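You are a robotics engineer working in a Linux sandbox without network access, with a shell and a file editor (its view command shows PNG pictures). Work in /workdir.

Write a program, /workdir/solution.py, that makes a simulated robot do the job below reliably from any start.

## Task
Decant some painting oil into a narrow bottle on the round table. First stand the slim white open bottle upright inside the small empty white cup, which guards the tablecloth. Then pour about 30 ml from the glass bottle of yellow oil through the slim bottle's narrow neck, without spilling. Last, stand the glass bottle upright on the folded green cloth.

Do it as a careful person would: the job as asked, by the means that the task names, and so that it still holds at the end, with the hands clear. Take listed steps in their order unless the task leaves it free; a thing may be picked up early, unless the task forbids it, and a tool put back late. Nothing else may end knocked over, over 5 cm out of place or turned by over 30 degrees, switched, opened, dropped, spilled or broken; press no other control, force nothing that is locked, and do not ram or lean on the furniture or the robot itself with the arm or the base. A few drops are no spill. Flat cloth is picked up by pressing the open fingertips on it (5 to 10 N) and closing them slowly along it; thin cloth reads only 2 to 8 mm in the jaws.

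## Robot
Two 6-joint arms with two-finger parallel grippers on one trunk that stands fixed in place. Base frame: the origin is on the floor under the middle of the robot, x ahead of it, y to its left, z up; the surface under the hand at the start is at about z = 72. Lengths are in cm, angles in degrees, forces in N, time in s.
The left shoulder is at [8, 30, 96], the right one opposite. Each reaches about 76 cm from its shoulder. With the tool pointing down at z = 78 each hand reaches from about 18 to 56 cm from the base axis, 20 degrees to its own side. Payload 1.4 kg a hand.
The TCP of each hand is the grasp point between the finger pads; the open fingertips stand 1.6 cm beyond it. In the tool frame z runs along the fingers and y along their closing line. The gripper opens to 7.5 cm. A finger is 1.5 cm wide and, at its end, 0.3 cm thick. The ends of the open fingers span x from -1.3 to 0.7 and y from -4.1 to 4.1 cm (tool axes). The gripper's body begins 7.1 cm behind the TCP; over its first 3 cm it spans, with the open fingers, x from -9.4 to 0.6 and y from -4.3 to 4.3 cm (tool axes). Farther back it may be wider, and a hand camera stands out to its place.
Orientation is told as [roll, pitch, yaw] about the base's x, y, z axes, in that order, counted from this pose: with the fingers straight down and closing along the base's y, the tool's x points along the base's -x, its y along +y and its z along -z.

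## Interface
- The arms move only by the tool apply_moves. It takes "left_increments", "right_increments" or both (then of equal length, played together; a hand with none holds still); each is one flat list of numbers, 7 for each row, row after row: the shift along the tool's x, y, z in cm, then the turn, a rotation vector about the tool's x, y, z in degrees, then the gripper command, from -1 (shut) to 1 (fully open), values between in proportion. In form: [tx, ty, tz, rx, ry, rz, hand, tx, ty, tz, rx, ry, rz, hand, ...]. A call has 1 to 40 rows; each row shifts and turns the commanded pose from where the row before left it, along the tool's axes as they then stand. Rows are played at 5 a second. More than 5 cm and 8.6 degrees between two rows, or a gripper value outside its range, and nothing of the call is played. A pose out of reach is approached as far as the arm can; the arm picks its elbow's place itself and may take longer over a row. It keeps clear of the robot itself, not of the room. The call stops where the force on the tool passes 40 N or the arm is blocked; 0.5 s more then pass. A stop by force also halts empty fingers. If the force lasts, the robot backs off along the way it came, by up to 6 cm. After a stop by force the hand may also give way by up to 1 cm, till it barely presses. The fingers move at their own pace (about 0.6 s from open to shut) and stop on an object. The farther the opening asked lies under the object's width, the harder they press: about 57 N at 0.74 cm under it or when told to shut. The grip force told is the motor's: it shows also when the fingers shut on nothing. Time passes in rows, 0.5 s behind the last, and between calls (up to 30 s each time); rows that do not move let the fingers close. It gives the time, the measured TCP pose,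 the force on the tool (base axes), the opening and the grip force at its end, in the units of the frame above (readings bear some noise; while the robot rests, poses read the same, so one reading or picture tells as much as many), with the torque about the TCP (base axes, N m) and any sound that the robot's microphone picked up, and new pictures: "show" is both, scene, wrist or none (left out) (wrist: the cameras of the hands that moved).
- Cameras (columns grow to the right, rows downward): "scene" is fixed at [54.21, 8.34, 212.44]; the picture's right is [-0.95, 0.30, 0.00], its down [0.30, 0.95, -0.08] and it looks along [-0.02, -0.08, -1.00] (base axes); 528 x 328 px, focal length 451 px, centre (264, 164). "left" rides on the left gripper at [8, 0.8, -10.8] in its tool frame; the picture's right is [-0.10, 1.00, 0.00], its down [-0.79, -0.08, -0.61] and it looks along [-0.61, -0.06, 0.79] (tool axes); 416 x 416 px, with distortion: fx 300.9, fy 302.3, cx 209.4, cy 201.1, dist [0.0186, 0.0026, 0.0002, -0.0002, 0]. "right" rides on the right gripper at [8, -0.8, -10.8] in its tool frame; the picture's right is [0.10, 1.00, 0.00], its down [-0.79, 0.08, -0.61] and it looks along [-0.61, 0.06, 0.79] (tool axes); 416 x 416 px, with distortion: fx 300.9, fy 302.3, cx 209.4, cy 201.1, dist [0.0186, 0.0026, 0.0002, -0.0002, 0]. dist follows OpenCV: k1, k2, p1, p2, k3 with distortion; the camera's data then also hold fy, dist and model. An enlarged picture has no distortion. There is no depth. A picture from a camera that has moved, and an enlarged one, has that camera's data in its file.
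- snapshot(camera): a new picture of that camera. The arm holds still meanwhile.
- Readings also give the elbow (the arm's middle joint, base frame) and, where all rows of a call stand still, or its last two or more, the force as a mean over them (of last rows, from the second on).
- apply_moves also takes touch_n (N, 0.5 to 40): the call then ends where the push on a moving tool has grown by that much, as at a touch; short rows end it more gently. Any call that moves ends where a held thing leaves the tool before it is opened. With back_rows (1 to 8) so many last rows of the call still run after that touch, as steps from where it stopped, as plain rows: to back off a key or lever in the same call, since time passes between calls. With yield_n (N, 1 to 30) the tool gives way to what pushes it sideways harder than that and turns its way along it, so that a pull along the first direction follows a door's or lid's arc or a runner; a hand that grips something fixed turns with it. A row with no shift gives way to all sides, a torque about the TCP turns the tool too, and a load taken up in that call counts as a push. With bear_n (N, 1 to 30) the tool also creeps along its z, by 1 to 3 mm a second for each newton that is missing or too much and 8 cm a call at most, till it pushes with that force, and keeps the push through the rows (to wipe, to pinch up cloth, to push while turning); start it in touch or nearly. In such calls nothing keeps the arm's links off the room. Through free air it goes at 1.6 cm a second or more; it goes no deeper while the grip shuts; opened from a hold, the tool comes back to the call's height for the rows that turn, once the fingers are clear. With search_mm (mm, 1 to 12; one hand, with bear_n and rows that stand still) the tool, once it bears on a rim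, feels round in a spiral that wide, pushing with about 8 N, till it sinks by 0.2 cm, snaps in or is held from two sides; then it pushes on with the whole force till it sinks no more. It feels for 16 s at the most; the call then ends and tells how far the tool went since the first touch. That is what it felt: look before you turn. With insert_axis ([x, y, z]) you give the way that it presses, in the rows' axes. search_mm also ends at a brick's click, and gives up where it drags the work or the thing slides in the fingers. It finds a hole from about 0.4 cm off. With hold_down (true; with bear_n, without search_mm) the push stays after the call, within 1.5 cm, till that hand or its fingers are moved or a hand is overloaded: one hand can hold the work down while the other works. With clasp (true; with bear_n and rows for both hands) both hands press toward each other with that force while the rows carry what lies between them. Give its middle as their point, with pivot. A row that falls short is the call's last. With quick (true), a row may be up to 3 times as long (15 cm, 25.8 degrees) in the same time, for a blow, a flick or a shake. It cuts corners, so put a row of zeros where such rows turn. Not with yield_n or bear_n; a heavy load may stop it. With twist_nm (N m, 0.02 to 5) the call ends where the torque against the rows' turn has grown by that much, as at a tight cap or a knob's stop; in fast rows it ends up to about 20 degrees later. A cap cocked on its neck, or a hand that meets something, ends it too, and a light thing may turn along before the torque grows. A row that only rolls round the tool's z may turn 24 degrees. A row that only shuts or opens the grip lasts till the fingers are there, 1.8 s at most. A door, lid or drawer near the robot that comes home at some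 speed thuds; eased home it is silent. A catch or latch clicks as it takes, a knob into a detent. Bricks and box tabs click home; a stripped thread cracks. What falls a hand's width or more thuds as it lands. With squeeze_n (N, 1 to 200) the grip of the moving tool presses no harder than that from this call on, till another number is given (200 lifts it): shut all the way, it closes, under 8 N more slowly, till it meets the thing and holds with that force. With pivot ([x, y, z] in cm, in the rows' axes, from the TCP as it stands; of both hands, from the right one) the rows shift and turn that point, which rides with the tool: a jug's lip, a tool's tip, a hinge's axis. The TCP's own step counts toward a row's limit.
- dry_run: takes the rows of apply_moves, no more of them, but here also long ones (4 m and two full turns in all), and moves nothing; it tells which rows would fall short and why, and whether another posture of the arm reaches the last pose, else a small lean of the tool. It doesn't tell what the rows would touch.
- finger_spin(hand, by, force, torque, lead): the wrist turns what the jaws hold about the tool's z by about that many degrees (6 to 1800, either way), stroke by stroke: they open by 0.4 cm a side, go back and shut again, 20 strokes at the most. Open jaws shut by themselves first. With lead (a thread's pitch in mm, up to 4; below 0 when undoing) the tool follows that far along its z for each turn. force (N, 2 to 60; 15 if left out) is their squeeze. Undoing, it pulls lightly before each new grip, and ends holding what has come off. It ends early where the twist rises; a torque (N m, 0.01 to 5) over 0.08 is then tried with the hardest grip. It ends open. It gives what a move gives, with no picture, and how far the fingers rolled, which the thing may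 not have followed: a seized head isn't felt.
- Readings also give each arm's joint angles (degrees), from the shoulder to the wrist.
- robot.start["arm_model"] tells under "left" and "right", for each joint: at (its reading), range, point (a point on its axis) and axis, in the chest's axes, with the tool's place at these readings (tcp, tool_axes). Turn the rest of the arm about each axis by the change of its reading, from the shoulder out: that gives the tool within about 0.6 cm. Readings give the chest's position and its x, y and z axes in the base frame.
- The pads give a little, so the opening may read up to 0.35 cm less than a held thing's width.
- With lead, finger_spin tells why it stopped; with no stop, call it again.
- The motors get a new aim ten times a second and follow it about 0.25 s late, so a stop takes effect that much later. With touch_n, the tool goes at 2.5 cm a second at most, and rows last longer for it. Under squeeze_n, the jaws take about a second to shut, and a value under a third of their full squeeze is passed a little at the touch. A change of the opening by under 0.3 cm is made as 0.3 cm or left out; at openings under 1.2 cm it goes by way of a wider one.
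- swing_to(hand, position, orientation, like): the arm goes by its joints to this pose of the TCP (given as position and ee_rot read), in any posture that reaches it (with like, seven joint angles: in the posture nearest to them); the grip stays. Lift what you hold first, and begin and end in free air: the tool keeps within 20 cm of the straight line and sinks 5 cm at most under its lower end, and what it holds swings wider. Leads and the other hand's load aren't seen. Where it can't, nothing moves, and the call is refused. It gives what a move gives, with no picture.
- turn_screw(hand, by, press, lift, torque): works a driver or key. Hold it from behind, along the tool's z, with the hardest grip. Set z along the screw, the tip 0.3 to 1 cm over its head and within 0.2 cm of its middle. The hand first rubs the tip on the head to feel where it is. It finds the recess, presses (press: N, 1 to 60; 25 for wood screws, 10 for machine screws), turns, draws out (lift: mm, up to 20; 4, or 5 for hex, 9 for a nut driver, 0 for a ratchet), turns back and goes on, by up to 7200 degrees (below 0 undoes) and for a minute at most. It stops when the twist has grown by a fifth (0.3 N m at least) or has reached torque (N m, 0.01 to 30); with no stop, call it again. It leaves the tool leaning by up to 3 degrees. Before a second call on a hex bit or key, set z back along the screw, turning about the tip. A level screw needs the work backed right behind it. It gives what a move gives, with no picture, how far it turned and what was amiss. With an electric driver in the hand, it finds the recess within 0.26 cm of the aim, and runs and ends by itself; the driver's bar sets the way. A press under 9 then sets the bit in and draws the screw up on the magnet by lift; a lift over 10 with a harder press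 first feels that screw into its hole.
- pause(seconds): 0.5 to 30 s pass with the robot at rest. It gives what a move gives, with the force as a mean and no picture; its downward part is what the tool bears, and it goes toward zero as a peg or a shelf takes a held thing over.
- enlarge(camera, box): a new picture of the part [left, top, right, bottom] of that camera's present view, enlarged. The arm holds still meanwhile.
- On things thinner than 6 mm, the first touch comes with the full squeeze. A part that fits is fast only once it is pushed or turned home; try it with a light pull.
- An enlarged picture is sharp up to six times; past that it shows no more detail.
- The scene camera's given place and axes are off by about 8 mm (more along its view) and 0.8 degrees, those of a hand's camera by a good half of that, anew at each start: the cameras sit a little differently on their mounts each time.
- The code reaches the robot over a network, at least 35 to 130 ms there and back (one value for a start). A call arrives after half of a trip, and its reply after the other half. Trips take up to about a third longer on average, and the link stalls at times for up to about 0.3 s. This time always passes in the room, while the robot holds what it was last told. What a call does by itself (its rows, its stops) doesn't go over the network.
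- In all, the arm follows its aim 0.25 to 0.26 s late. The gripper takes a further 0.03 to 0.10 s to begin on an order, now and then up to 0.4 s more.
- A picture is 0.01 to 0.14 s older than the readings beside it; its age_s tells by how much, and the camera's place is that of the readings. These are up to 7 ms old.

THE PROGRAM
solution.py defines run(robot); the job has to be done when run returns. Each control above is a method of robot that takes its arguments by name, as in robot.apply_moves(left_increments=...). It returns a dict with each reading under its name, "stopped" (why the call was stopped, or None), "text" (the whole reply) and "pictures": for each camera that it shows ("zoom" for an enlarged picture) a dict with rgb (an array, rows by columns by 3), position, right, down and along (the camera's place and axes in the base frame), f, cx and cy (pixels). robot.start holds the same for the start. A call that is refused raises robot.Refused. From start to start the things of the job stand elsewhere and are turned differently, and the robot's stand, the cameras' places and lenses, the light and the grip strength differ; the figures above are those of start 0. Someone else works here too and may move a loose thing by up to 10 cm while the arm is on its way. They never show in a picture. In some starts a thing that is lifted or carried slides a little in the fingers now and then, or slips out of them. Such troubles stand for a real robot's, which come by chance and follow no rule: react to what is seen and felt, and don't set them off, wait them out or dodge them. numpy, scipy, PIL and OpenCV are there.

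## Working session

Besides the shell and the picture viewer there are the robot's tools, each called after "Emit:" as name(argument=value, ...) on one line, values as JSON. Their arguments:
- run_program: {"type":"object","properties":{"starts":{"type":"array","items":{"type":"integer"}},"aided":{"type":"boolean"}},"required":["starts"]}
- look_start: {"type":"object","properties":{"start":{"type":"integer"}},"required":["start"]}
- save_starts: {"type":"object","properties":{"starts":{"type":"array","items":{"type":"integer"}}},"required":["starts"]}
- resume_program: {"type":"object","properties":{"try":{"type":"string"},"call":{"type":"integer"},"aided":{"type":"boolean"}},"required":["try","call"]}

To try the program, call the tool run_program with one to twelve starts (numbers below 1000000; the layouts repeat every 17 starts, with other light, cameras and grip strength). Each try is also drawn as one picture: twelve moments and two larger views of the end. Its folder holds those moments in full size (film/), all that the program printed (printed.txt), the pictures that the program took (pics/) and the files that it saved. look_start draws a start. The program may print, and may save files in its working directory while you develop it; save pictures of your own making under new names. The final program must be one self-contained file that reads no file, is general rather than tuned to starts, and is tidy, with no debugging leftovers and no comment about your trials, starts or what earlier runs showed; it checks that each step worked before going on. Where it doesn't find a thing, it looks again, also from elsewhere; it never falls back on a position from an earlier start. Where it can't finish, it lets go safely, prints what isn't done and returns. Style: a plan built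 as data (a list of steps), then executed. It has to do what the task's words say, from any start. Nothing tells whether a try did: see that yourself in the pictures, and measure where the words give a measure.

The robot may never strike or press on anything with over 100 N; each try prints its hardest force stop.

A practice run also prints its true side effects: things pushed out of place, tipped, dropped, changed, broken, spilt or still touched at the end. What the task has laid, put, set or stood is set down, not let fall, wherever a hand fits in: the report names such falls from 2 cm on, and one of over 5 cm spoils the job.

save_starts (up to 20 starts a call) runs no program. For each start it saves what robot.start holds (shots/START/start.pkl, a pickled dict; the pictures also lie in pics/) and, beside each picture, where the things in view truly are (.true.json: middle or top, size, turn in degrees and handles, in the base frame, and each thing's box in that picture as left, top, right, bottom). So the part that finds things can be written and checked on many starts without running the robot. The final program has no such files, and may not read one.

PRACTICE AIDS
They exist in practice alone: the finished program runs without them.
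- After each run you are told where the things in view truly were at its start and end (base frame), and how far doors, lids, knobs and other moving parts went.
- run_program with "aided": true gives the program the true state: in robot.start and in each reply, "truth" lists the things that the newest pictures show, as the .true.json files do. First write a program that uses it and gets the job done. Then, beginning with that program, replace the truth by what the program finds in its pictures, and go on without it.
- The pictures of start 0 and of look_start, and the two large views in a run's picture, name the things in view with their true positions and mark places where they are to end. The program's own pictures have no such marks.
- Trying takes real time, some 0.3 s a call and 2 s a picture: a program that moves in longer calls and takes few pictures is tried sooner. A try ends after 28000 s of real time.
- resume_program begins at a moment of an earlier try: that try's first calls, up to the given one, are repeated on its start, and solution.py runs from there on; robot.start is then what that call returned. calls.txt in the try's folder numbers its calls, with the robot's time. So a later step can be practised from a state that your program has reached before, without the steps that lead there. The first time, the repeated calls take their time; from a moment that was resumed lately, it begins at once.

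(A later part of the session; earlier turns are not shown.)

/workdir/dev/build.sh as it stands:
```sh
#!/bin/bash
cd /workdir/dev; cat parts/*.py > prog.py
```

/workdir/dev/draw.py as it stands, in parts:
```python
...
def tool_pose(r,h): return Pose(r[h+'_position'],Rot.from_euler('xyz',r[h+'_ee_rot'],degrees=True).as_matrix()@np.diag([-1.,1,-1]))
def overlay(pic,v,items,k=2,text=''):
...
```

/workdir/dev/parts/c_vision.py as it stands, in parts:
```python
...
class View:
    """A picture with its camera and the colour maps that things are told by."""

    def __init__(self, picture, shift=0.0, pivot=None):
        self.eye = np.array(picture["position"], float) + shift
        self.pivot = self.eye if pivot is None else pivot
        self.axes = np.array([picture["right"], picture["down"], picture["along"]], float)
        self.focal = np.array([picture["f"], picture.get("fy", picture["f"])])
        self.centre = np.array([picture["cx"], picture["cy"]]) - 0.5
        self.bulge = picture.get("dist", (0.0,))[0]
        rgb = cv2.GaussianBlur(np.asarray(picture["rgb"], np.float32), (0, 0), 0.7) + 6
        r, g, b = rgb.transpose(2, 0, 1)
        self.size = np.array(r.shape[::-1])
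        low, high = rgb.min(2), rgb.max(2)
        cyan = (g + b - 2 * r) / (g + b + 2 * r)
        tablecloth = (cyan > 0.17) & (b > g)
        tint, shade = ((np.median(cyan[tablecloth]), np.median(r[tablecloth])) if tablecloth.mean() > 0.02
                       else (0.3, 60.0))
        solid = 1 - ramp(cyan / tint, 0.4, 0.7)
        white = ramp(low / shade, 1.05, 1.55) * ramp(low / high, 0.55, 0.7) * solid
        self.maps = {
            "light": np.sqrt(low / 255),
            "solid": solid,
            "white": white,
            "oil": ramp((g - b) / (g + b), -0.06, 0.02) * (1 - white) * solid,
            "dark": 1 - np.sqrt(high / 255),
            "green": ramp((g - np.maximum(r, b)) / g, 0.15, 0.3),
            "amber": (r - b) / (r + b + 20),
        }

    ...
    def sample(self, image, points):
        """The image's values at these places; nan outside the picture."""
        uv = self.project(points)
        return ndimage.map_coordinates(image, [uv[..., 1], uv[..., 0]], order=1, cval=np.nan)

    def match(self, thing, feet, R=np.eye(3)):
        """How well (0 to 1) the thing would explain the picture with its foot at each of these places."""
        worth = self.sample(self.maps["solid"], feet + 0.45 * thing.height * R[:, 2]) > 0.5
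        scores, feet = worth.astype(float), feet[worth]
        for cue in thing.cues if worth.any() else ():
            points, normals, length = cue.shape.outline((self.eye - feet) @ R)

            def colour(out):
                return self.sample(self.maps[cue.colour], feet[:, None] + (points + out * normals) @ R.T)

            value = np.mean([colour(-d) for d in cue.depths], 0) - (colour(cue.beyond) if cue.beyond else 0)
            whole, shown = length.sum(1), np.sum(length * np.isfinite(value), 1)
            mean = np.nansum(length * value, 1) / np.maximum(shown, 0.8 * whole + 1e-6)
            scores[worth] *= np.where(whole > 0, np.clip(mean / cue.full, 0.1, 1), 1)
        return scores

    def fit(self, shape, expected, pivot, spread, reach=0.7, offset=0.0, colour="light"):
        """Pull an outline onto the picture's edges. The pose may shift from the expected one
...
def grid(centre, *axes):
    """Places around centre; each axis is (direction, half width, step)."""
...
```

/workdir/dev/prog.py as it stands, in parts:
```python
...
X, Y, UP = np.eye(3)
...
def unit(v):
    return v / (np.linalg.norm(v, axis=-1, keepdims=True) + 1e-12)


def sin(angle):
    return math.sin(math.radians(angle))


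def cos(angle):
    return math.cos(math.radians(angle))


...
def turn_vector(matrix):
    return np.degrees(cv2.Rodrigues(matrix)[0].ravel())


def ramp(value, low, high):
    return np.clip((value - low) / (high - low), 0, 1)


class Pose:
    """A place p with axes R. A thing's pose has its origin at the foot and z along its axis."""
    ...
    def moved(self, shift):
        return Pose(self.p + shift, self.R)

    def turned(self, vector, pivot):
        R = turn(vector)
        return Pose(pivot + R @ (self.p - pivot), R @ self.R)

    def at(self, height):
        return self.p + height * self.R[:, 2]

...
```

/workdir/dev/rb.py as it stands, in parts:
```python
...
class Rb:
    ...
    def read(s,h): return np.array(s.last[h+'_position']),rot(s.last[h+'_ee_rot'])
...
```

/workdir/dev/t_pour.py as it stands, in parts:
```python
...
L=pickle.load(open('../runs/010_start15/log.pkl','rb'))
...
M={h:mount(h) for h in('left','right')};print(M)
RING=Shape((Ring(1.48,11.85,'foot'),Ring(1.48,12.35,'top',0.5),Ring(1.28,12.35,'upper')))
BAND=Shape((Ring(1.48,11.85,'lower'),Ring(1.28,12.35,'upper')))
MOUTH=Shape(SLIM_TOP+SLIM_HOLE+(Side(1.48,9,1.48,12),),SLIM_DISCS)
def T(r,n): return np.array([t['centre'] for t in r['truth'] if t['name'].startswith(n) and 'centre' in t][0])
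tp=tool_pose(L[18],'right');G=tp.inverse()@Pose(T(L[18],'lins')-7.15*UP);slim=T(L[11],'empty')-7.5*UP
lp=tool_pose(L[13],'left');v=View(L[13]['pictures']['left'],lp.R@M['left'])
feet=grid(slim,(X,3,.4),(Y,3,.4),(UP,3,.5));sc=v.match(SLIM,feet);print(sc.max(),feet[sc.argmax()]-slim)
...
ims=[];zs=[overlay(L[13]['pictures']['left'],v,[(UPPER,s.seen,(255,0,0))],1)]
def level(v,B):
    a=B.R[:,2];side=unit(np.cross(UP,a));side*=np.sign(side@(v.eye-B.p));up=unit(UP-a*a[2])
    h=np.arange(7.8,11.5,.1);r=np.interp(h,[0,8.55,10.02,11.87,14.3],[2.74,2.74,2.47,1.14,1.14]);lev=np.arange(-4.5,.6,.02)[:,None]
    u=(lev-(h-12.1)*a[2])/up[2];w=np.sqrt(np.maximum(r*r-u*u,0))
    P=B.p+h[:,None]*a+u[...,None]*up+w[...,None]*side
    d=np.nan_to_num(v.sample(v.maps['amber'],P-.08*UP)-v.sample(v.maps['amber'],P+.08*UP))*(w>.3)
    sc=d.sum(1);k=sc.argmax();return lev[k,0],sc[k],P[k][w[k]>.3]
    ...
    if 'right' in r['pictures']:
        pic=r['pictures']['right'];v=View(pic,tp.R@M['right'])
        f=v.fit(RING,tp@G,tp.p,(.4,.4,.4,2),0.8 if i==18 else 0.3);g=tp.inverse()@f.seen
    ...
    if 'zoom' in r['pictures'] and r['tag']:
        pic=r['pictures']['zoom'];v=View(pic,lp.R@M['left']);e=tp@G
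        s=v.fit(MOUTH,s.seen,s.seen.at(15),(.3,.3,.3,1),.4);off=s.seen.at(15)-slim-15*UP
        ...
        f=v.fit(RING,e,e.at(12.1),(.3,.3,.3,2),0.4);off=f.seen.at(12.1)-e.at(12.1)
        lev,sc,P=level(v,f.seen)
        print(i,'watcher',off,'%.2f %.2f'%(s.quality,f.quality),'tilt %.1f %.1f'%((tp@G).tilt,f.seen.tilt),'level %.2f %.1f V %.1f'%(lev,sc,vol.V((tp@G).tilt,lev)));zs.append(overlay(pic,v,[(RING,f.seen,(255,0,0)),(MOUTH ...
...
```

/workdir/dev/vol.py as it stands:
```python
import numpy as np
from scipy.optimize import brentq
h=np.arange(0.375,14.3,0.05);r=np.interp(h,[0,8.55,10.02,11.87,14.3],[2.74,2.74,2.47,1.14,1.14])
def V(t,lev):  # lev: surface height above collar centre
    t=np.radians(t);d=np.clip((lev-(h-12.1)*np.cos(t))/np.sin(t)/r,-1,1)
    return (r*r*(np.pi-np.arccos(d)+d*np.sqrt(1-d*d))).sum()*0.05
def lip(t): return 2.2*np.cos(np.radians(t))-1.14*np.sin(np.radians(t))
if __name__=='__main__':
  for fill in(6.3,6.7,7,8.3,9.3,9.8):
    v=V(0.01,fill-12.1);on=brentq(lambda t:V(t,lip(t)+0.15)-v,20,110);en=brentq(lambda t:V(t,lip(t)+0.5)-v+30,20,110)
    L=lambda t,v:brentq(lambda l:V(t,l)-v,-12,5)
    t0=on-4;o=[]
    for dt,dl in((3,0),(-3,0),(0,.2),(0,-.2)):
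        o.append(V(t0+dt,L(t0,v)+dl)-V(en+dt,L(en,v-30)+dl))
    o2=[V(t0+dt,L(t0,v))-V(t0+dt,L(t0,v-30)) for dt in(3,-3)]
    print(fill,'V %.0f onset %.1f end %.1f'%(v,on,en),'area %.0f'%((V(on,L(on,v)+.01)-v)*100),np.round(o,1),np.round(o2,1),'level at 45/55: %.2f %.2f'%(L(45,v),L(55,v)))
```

View /workdir/dev/m.png

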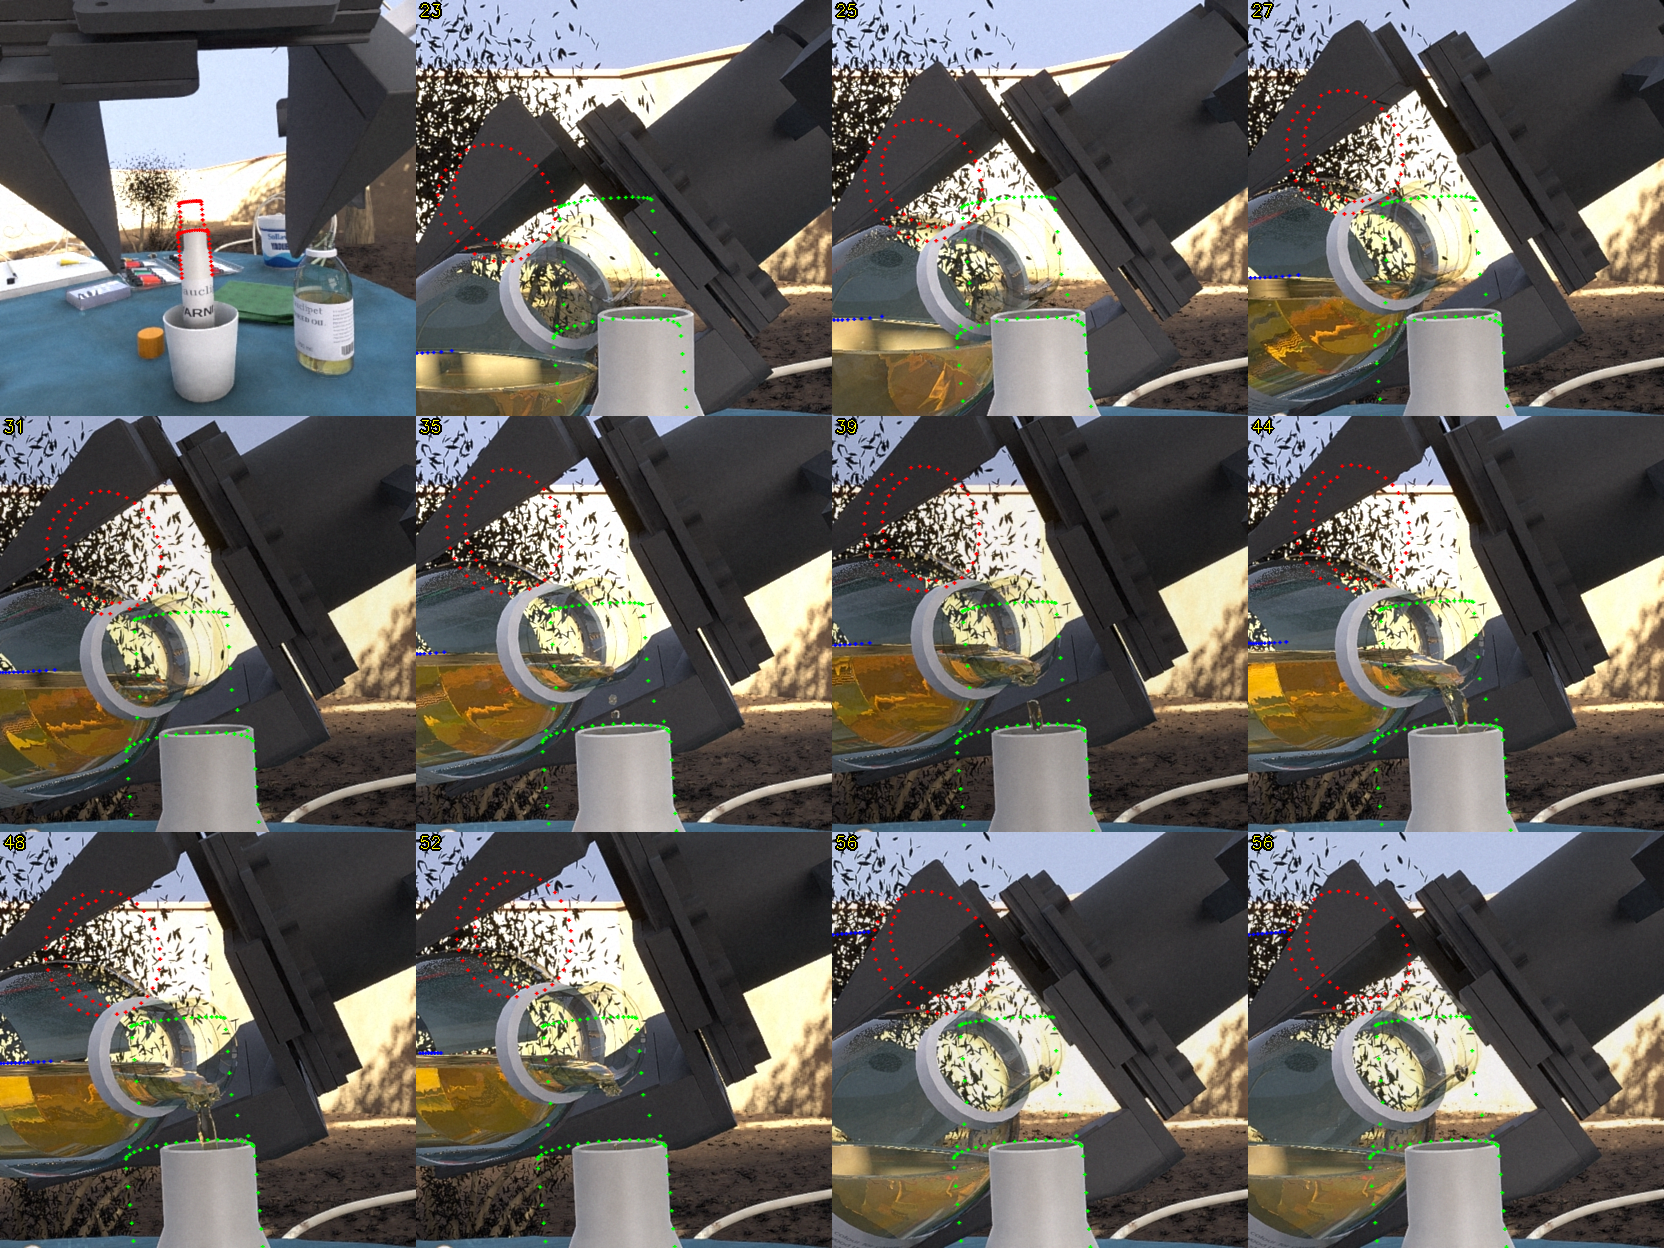

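```bash
cd /workdir/dev; cat > parts/b_things.py <<'EOF'


# ---------------------------------------------------------------- shapes

class Side(NamedTuple):
    """The two flanks of a cone's section, from radius r0 at height h0 to r1 at h1."""
    r0: float
    h0: float
    r1: float
    h1: float
    weight: float = 1.0

    def trace(self, eye):
        n = max(2, round((self.h1 - self.h0) / 0.45))
        share = np.tile((np.arange(n) + 0.5) / n, 2)
        r, h = self.r0 + share * (self.r1 - self.r0), self.h0 + share * (self.h1 - self.h0)
        slope = (self.r1 - self.r0) / (self.h1 - self.h0)
        graze = (r + slope * (eye[:, 2:] - h)) / (np.hypot(eye[:, :1], eye[:, 1:2]) + 1e-6)
        angle = np.arctan2(eye[:, 1:2], eye[:, :1]) + np.repeat([1, -1], n) * np.arccos(np.clip(graze, -1, 1))
        radial = np.stack([np.cos(angle), np.sin(angle), 0 * angle], -1)
        points = r[:, None] * radial + h[:, None] * UP
        along = (UP + slope * radial) * (self.h1 - self.h0) / n
        return points, along, radial - slope * UP, self.weight * (np.abs(graze) < 1)


class Ring(NamedTuple):
    """A circle: the 'top' or 'foot' edge of a solid, the 'upper' or 'lower' edge of a band,
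    the edge of a 'hole', or a 'flat' circle."""
    r: float
    h: float
    kind: str
    weight: float = 1.0

    def trace(self, eye):
        n = 36
        angle = np.arange(n) * 2 * np.pi / n
        radial = np.stack([np.cos(angle), np.sin(angle), 0 * angle], -1)
        facing = eye @ radial.T > self.r
        rise = np.repeat((eye[:, 2:] - self.h) / (np.hypot(eye[:, :1], eye[:, 1:2]) + 1e-6), n, 1)
        seen, outward = {
            "top": (facing != (rise > 0), radial + UP),
            "foot": (facing == (rise > 0), radial - UP),
            "upper": (facing, UP),
            "lower": (facing, -UP),
            "hole": (rise > 0.3, -radial),
            "flat": (rise > 0, radial),
        }[self.kind]
        along = np.cross(UP, radial) * 2 * np.pi * self.r / n
        spread = np.zeros((len(eye), n, 1))
        return spread + self.r * radial + self.h * UP, spread + along, spread + outward, self.weight * seen


class Crease(NamedTuple):
    """A straight edge, with a direction that leads out of the body."""
    start: tuple
    end: tuple
    outward: tuple

    def trace(self, eye):
        n = 12
        along = np.subtract(self.end, self.start) / n
        spread = np.zeros((len(eye), n, 1))
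        points = spread + self.start + (np.arange(n)[:, None] + 0.5) * along
        return points, spread + along, spread + self.outward, np.ones((len(eye), n))


class Shape(NamedTuple):
    """Edges, and the profile (radius, height) of the body that may lie before or behind them."""
    edges: tuple
    profile: tuple = ()

    def outline(self, eye):
        """For eyes in the thing's own frame: points on the edges, their outward normals square
        to the line of sight, and the visible length of edge that each point stands for."""
        traces = []
        for edge in self.edges:
            points, along, outward, weight = edge.trace(eye)
            across = np.cross(unit(points - eye[:, None]), along)
            normals = unit(across) * np.sign(np.sum(across * outward, -1, keepdims=True))
            length = weight * np.linalg.norm(across, axis=-1)
            if self.profile and getattr(edge, "kind", "") != "hole":
                length = length * self._misses_body(eye[:, None], points + 0.1 * normals - eye[:, None])
            traces.append((points, normals, length))
        return (np.concatenate(part, 1) for part in zip(*traces))

    def _misses_body(self, eye, rays):
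        radii, heights = zip(*self.profile)
        nearest = -np.sum(eye[..., :2] * rays[..., :2], -1) / (np.sum(rays[..., :2] ** 2, -1) + 1e-9)
        clear = True
        for share in [nearest] + [(h - eye[..., 2]) / (rays[..., 2] + 1e-9) for h in heights]:
            x, y, h = np.moveaxis(eye + share[..., None] * rays, -1, 0)
            clear = clear & (np.hypot(x, y) > np.interp(h.round(4), heights, radii, left=0, right=0))
        return clear


class Cue(NamedTuple):
    """A colour map is high at depths inside a shape's outline and lower, by full, at beyond outside it."""
    colour: str
    shape: Shape
    depths: tuple
    beyond: float = None
    full: float = 1.0


# ---------------------------------------------------------------- the things

@dataclass(frozen=True, eq=False)
class Thing:
    """A round thing: cues to search it by, the score that counts as found, and a shape to measure it by."""
    name: str
    radius: float
    height: float
    cues: tuple
    enough: float
    shape: Shape = None


SLIM_HEIGHT, OIL_HEIGHT, COLLAR_HEIGHT, CUP_FLOOR = 15.0, 14.3, 12.1, 0.4
SLIM_PROFILE = ((1.42, 0.05), (1.47, 7.5), (1.47, 10.0), (1.47, 12.0), (1.06, 13.0), (1.06, SLIM_HEIGHT))
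SLIM_HOLE = (Ring(0.93, SLIM_HEIGHT, "hole"),)
SLIM_UPPER = (Side(1.5, 7.5, 1.48, 12.0), Ring(1.47, 12.0, "top"), Side(1.47, 12.0, 1.06, 13.0),
              Side(1.06, 13.0, 1.06, SLIM_HEIGHT), Ring(1.06, SLIM_HEIGHT, "top"))
SLIM_WHOLE = (Ring(1.42, 0.05, "foot"), Side(1.48, 0.2, 1.5, 7.5)) + SLIM_UPPER
CUP_SHAPE = Shape((Ring(2.85, 0.05, "foot"), Side(2.9, 0.2, 3.65, 7.0), Ring(3.65, 7.0, "top")),
                  ((2.85, 0.05), (3.65, 7.0)))
COLLAR_EDGE = (Ring(1.48, 11.85, "foot"), Ring(1.48, 12.35, "top", 0.5))
COLLAR_BAND = (Ring(1.48, 11.85, "lower"), Ring(1.28, 12.35, "upper"))
LABEL = (Ring(2.9, 1.6, "lower", 0.4), Side(2.9, 1.6, 2.9, 7.4, 0.4), Ring(2.9, 7.4, "upper", 0.4))
OIL_BODY = Shape((Ring(2.75, 0.4, "foot"), Side(2.85, 0.4, 2.85, 7.6), Ring(2.8, 7.6, "top")),
                 ((2.75, 0.4), (2.8, 7.6)))

SLIM = Thing("slim bottle", 1.5, SLIM_HEIGHT,
             (Cue("white", Shape(SLIM_WHOLE, SLIM_PROFILE), (0.5,), 0.6),
              Cue("light", Shape(SLIM_HOLE), (0.15,), 0.6, 0.06)),
             0.5, Shape(SLIM_WHOLE + SLIM_HOLE, SLIM_PROFILE))
NECK = Thing("slim bottle's neck", 1.5, SLIM_HEIGHT,
             (Cue("white", Shape(SLIM_UPPER, SLIM_PROFILE), (0.4,), 0.4),
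              Cue("light", Shape(SLIM_HOLE), (0.08,), 0.3, 0.1)),
             0.2, Shape(SLIM_UPPER + SLIM_HOLE, SLIM_PROFILE))
CUP = Thing("cup", 3.7, 7.0, (Cue("white", CUP_SHAPE, (0.4, 0.8, 2.0), 0.6),), 0.5, CUP_SHAPE)
OIL = Thing("oil bottle", 2.9, OIL_HEIGHT,
            (Cue("solid", OIL_BODY, (0.6,), 0.7),
             Cue("oil", Shape((Ring(2.0, 7.5, "top"), Ring(2.0, 7.5, "foot"))), (0.0,), None, 0.5),
             Cue("light", Shape(COLLAR_EDGE), (0.12,), 0.4, 0.2)),
            0.3, Shape(COLLAR_EDGE + COLLAR_BAND[1:] + LABEL))
COLLAR = Thing("oil bottle's collar", 2.9, OIL_HEIGHT,
               (Cue("plain", Shape(COLLAR_BAND), (0.12,), 0.0),), 0.2, Shape(COLLAR_EDGE + COLLAR_BAND[1:]))
CLOTH = Thing("green cloth", 11.0, 2.1,
              (Cue("green", Shape(tuple(Ring(r, 2.1, "flat") for r in (4, 7.5, 9))), (0.0,)),), 0.35)
FINGERS = Shape(tuple(edge for s in (1, -1) for edge in (
    Crease((0.7, 4.09 * s, 0.0), (0.7, 5.25 * s, -3.5), (0, s, 0)),
    Crease((-1.3, 3.75 * s, 0.6), (-4.7, 4.09 * s, -2.0), (0, -s, 0)))))
EOF
python - <<'EOF'
s=open('parts/c_vision.py').read()
s=s.replace('''    def __init__(self, picture, shift=0.0, pivot=None):
        self.eye = np.array(picture["position"], float) + shift
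        self.pivot = self.eye if pivot is None else pivot
        self.axes = np.array([picture["right"], picture["down"], picture["along"]], float)
''','''    def __init__(self, picture, correction=Pose()):
        self.eye = correction @ np.array(picture["position"], float)
        self.axes = np.array([picture["right"], picture["down"], picture["along"]], float) @ correction.R.T
''')
s=s.replace('''        self.maps = {
            "light": np.sqrt(low / 255),
            "solid": solid,
''','''        green = ramp((g - np.maximum(r, b)) / g, 0.1, 0.22)
        edges = ndimage.gaussian_gradient_magnitude(np.sqrt(rgb / 255), 1.0, axes=(0, 1)).max(2)
        self.maps = {
            "light": np.sqrt(low / 255),
            "solid": np.maximum(solid, green),
            "plain": ramp(low / high, 0.65, 0.8) * ramp(low, 60, 90) * (1 - ramp(edges, 0.004, 0.02)),
''')
s=s.replace('''ramp((g - np.maximum(r, b)) / g, 0.15, 0.3),''','green,')
s=s.replace('''        worth = self.sample(self.maps["solid"], feet + 0.45 * thing.height * R[:, 2]) > 0.5
        scores, feet = worth.astype(float), feet[worth]
        for cue in thing.cues if worth.any() else ():
            points, normals, length = cue.shape.outline((self.eye - feet) @ R)

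            def colour(out):
                return self.sample(self.maps[cue.colour], feet[:, None] + (points + out * normals) @ R.T)

            value = np.mean([colour(-d) for d in cue.depths], 0) - (colour(cue.beyond) if cue.beyond else 0)
            whole, shown = length.sum(1), np.sum(length * np.isfinite(value), 1)
            mean = np.nansum(length * value, 1) / np.maximum(shown, 0.8 * whole + 1e-6)
            scores[worth] *= np.where(whole > 0, np.clip(mean / cue.full, 0.1, 1), 1)
        return scores
''','''        cells, index = np.unique(np.round((self.eye - feet) @ R / 1.5), axis=0, return_inverse=True)
        scores = np.ones(len(feet))
        for cue in thing.cues:
            live = scores > 0.3 * scores.max()
            points, normals, length = (a[index[live]] for a in cue.shape.outline(1.5 * cells))
            used = length.any(0)
            points, normals, length = feet[live, None] + points[:, used] @ R.T, normals[:, used] @ R.T, length[:, used]
            value = np.mean([self.sample(self.maps[cue.colour], points - d * normals) for d in cue.depths], 0)
            if cue.beyond is not None:
                value -= self.sample(self.maps[cue.colour], points + cue.beyond * normals)
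            whole, shown = length.sum(1), np.sum(length * np.isfinite(value), 1)
            mean = np.nansum(length * value, 1) / np.maximum(shown, 0.7 * whole + 1e-6)
            scores[live] *= np.where(whole > 0, np.clip(mean / cue.full, 0.1, 1), 1)
            scores[~live] = 0
        return scores
''')
open('parts/c_vision.py','w').write(s)
EOF
./build.sh; python -c "import scipy;print(scipy.__version__)"; python - <<'EOF'
s=open('t_pour.py').read()
a=s.index("lp=tool_pose(L[13]");b=s.index("def level")
s=s[:a]+'''lp=tool_pose(L[13],'left');C=Pose(lp.R@M['left']);v=View(L[13]['pictures']['left'],C)
import time
def look(v,th,e,pivot,spread,*axes,reach=.7):
    t0=time.time();feet=grid(e.p,*axes);sc=v.match(th,feet,e.R);f=v.fit(th.shape,e,pivot,spread,reach,feet[sc.argmax()]-e.p)
    print('  ',th.name,'score %.2f q %.2f'%(sc.max(),f.quality),feet[sc.argmax()]-e.p,f.place-e.p,f.seen.R[:,2],'%.2fs'%(time.time()-t0));return f
c=look(v,CUP,Pose(slim-.4*UP),lp.p,(2,2,.8,3),(X,3,.5),(Y,3,.5),(UP,2,.5))
it=[(CUP.shape,c.seen,(0,255,0))]
s=look(v,NECK,Pose(c.seen.at(.4),c.seen.R),c.seen.p,(.7,.7,.2,1.5),(X,1.5,.3),(Y,1.5,.3),reach=.4)
ims=[];zs=[overlay(L[13]['pictures']['left'],v,it+[(NECK.shape,s.seen,(255,0,0))],1)]
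U=Pose().turned(-turn_vector(s.seen.R),lp.p);C=U@C;S=U@s.seen
'''+s[b:]
s=s.replace("View(pic,tp.R@M['right'])","View(pic,Pose(tp.R@M['right']))").replace("RING=Shape(","RING=COLLAR.shape#").replace("MOUTH=Shape(","MOUTH=NECK.shape#")
a=s.index("        pic=r['pictures']['zoom']");b=s.index("        lev,sc,P")
s=s[:a]+'''        pic=r['pictures']['zoom'];v=View(pic,C);e=tp@G
        s=v.fit(MOUTH,S,S.at(15),(.3,.3,.3,1),.3)
        e=e.moved(s.seen.at(15)-slim-15*UP)
        f=look(v,COLLAR,e,e.at(12.1),(.5,.5,.5,1),(v.axes[0],1.5,.06),(v.axes[1],1.5,.06),reach=.15);off=f.seen.at(12.1)-e.at(12.1)
'''+s[b:]
open('t_pour.py','w').write(s)
EOF
python t_pour.py
```

```text
1.16.1
{'left': array([-1.08, -0.16,  0.58]), 'right': array([-0.22, -0.07,  0.12])}
   cup score 0.78 q 0.88 [ 0.  0. -1.] [-0.21  0.09 -0.11] [-0.01 -0.05  1.  ] 0.23s
   slim bottle's neck score 0.72 q 0.87 [0.  0.3 0. ] [ 0.03  0.47 -0.06] [-0.01 -0.04  1.  ] 0.07s
   oil bottle's collar score 0.57 q 0.53 [-0.76 -0.22  0.26] [-0.65 -0.36  0.26] [-0.73  0.52  0.45] 0.12s
23 watcher [-0.65 -0.36  0.26] 0.27 0.53 tilt 63.3 63.3 level -1.30 4.4 V 193.6
   oil bottle's collar score 0.60 q 0.70 [-0.53 -0.16  0.33] [-0.48 -0.26  0.33] [-0.76  0.55  0.35] 0.12s
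25 watcher [-0.48 -0.27  0.33] 0.60 0.70 tilt 69.3 69.3 level -0.96 4.7 V 188.5
   oil bottle's collar score 0.68 q 0.65 [-0.3  -0.09  0.16] [-0.33 -0.03  0.22] [-0.79  0.56  0.25] 0.10s
27 watcher [-0.33 -0.03  0.22] 0.60 0.65 tilt 75.2 75.3 level -0.52 4.9 V 184.8
   oil bottle's collar score 0.59 q 0.57 [-0.41 -0.13  0.28] [-0.39 -0.24  0.29] [-0.8   0.57  0.2 ] 0.09s
29 watcher [-0.39 -0.24  0.29] 0.60 0.57 tilt 78.2 78.2 level -0.24 5.1 V 184.6
   oil bottle's collar score 0.74 q 0.56 [-0.36 -0.11  0.28] [-0.24 -0.3   0.25] [-0.8   0.57  0.18] 0.08s
31 watcher [-0.23 -0.3   0.25] 0.60 0.56 tilt 79.5 79.4 level -0.16 4.3 V 182.3
   oil bottle's collar score 0.54 q 0.59 [-0.41 -0.13  0.28] [-0.3  -0.22  0.28] [-0.8   0.57  0.17] 0.11s
33 watcher [-0.3  -0.22  0.28] 0.60 0.59 tilt 80.3 80.3 level -0.14 4.7 V 178.6
   oil bottle's collar score 0.59 q 0.61 [-0.41 -0.13  0.28] [-0.38 -0.21  0.31] [-0.81  0.57  0.15] 0.12s
35 watcher [-0.38 -0.21  0.31] 0.60 0.61 tilt 81.2 81.2 level -0.46 5.4 V 153.4
   oil bottle's collar score 0.59 q 0.62 [-0.41 -0.13  0.28] [-0.42 -0.15  0.3 ] [-0.8   0.58  0.13] 0.11s
37 watcher [-0.42 -0.15  0.3 ] 0.60 0.62 tilt 82.4 82.5 level -0.38 6.5 V 151.3
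   oil bottle's collar score 0.68 q 0.56 [-0.41 -0.13  0.28] [-0.32 -0.23  0.27] [-0.81  0.58  0.11] 0.11s
39 watcher [-0.32 -0.23  0.27] 0.58 0.56 tilt 83.5 83.5 level -0.26 6.2 V 151.9
   oil bottle's collar score 0.71 q 0.57 [-0.41 -0.12  0.22] [-0.37 -0.32  0.25] [-0.81  0.58  0.1 ] 0.11s
41 watcher [-0.37 -0.32  0.25] 0.60 0.57 tilt 84.5 84.5 level -0.28 6.6 V 144.5
   oil bottle's collar score 0.69 q 0.58 [-0.3  -0.09  0.22] [-0.21 -0.2   0.18] [-0.81  0.58  0.08] 0.12s
44 watcher [-0.21 -0.2   0.18] 0.60 0.58 tilt 85.3 85.4 level -0.20 7.2 V 144.2
   oil bottle's collar score 0.66 q 0.62 [-0.41 -0.13  0.28] [-0.33 -0.25  0.25] [-0.81  0.58  0.06] 0.12s
46 watcher [-0.33 -0.25  0.25] 0.60 0.62 tilt 86.5 86.5 level -0.24 6.1 V 134.5
   oil bottle's collar score 0.55 q 0.63 [-0.41 -0.13  0.28] [-0.31 -0.31  0.23] [-0.81  0.58  0.06] 0.09s
48 watcher [-0.31 -0.32  0.23] 0.60 0.63 tilt 86.6 86.6 level -0.32 7.5 V 128.3
   oil bottle's collar score 0.70 q 0.57 [-0.53 -0.16  0.33] [-0.46 -0.19  0.33] [-0.81  0.58  0.06] 0.11s
50 watcher [-0.46 -0.19  0.33] 0.58 0.57 tilt 86.4 86.5 level -0.40 6.6 V 124.3
   oil bottle's collar score 0.61 q 0.61 [-0.47 -0.15  0.34] [-0.34 -0.36  0.27] [-0.81  0.58  0.06] 0.12s
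52 watcher [-0.34 -0.36  0.27] 0.60 0.61 tilt 86.5 86.6 level -0.44 5.5 V 121.3
   oil bottle's collar score 0.71 q 0.58 [-0.36 -0.12  0.34] [-0.29 -0.16  0.31] [-0.8   0.57  0.17] 0.12s
54 watcher [-0.29 -0.16  0.31] 0.60 0.58 tilt 80.1 80.1 level -1.16 4.4 V 118.3
   oil bottle's collar score 0.56 q 0.81 [-0.36 -0.12  0.34] [-0.39 -0.01  0.35] [-0.75  0.53  0.39] 0.11s
56 watcher [-0.39 -0.01  0.35] 0.60 0.81 tilt 67.1 67.1 level -1.94 2.9 V 152.1
```

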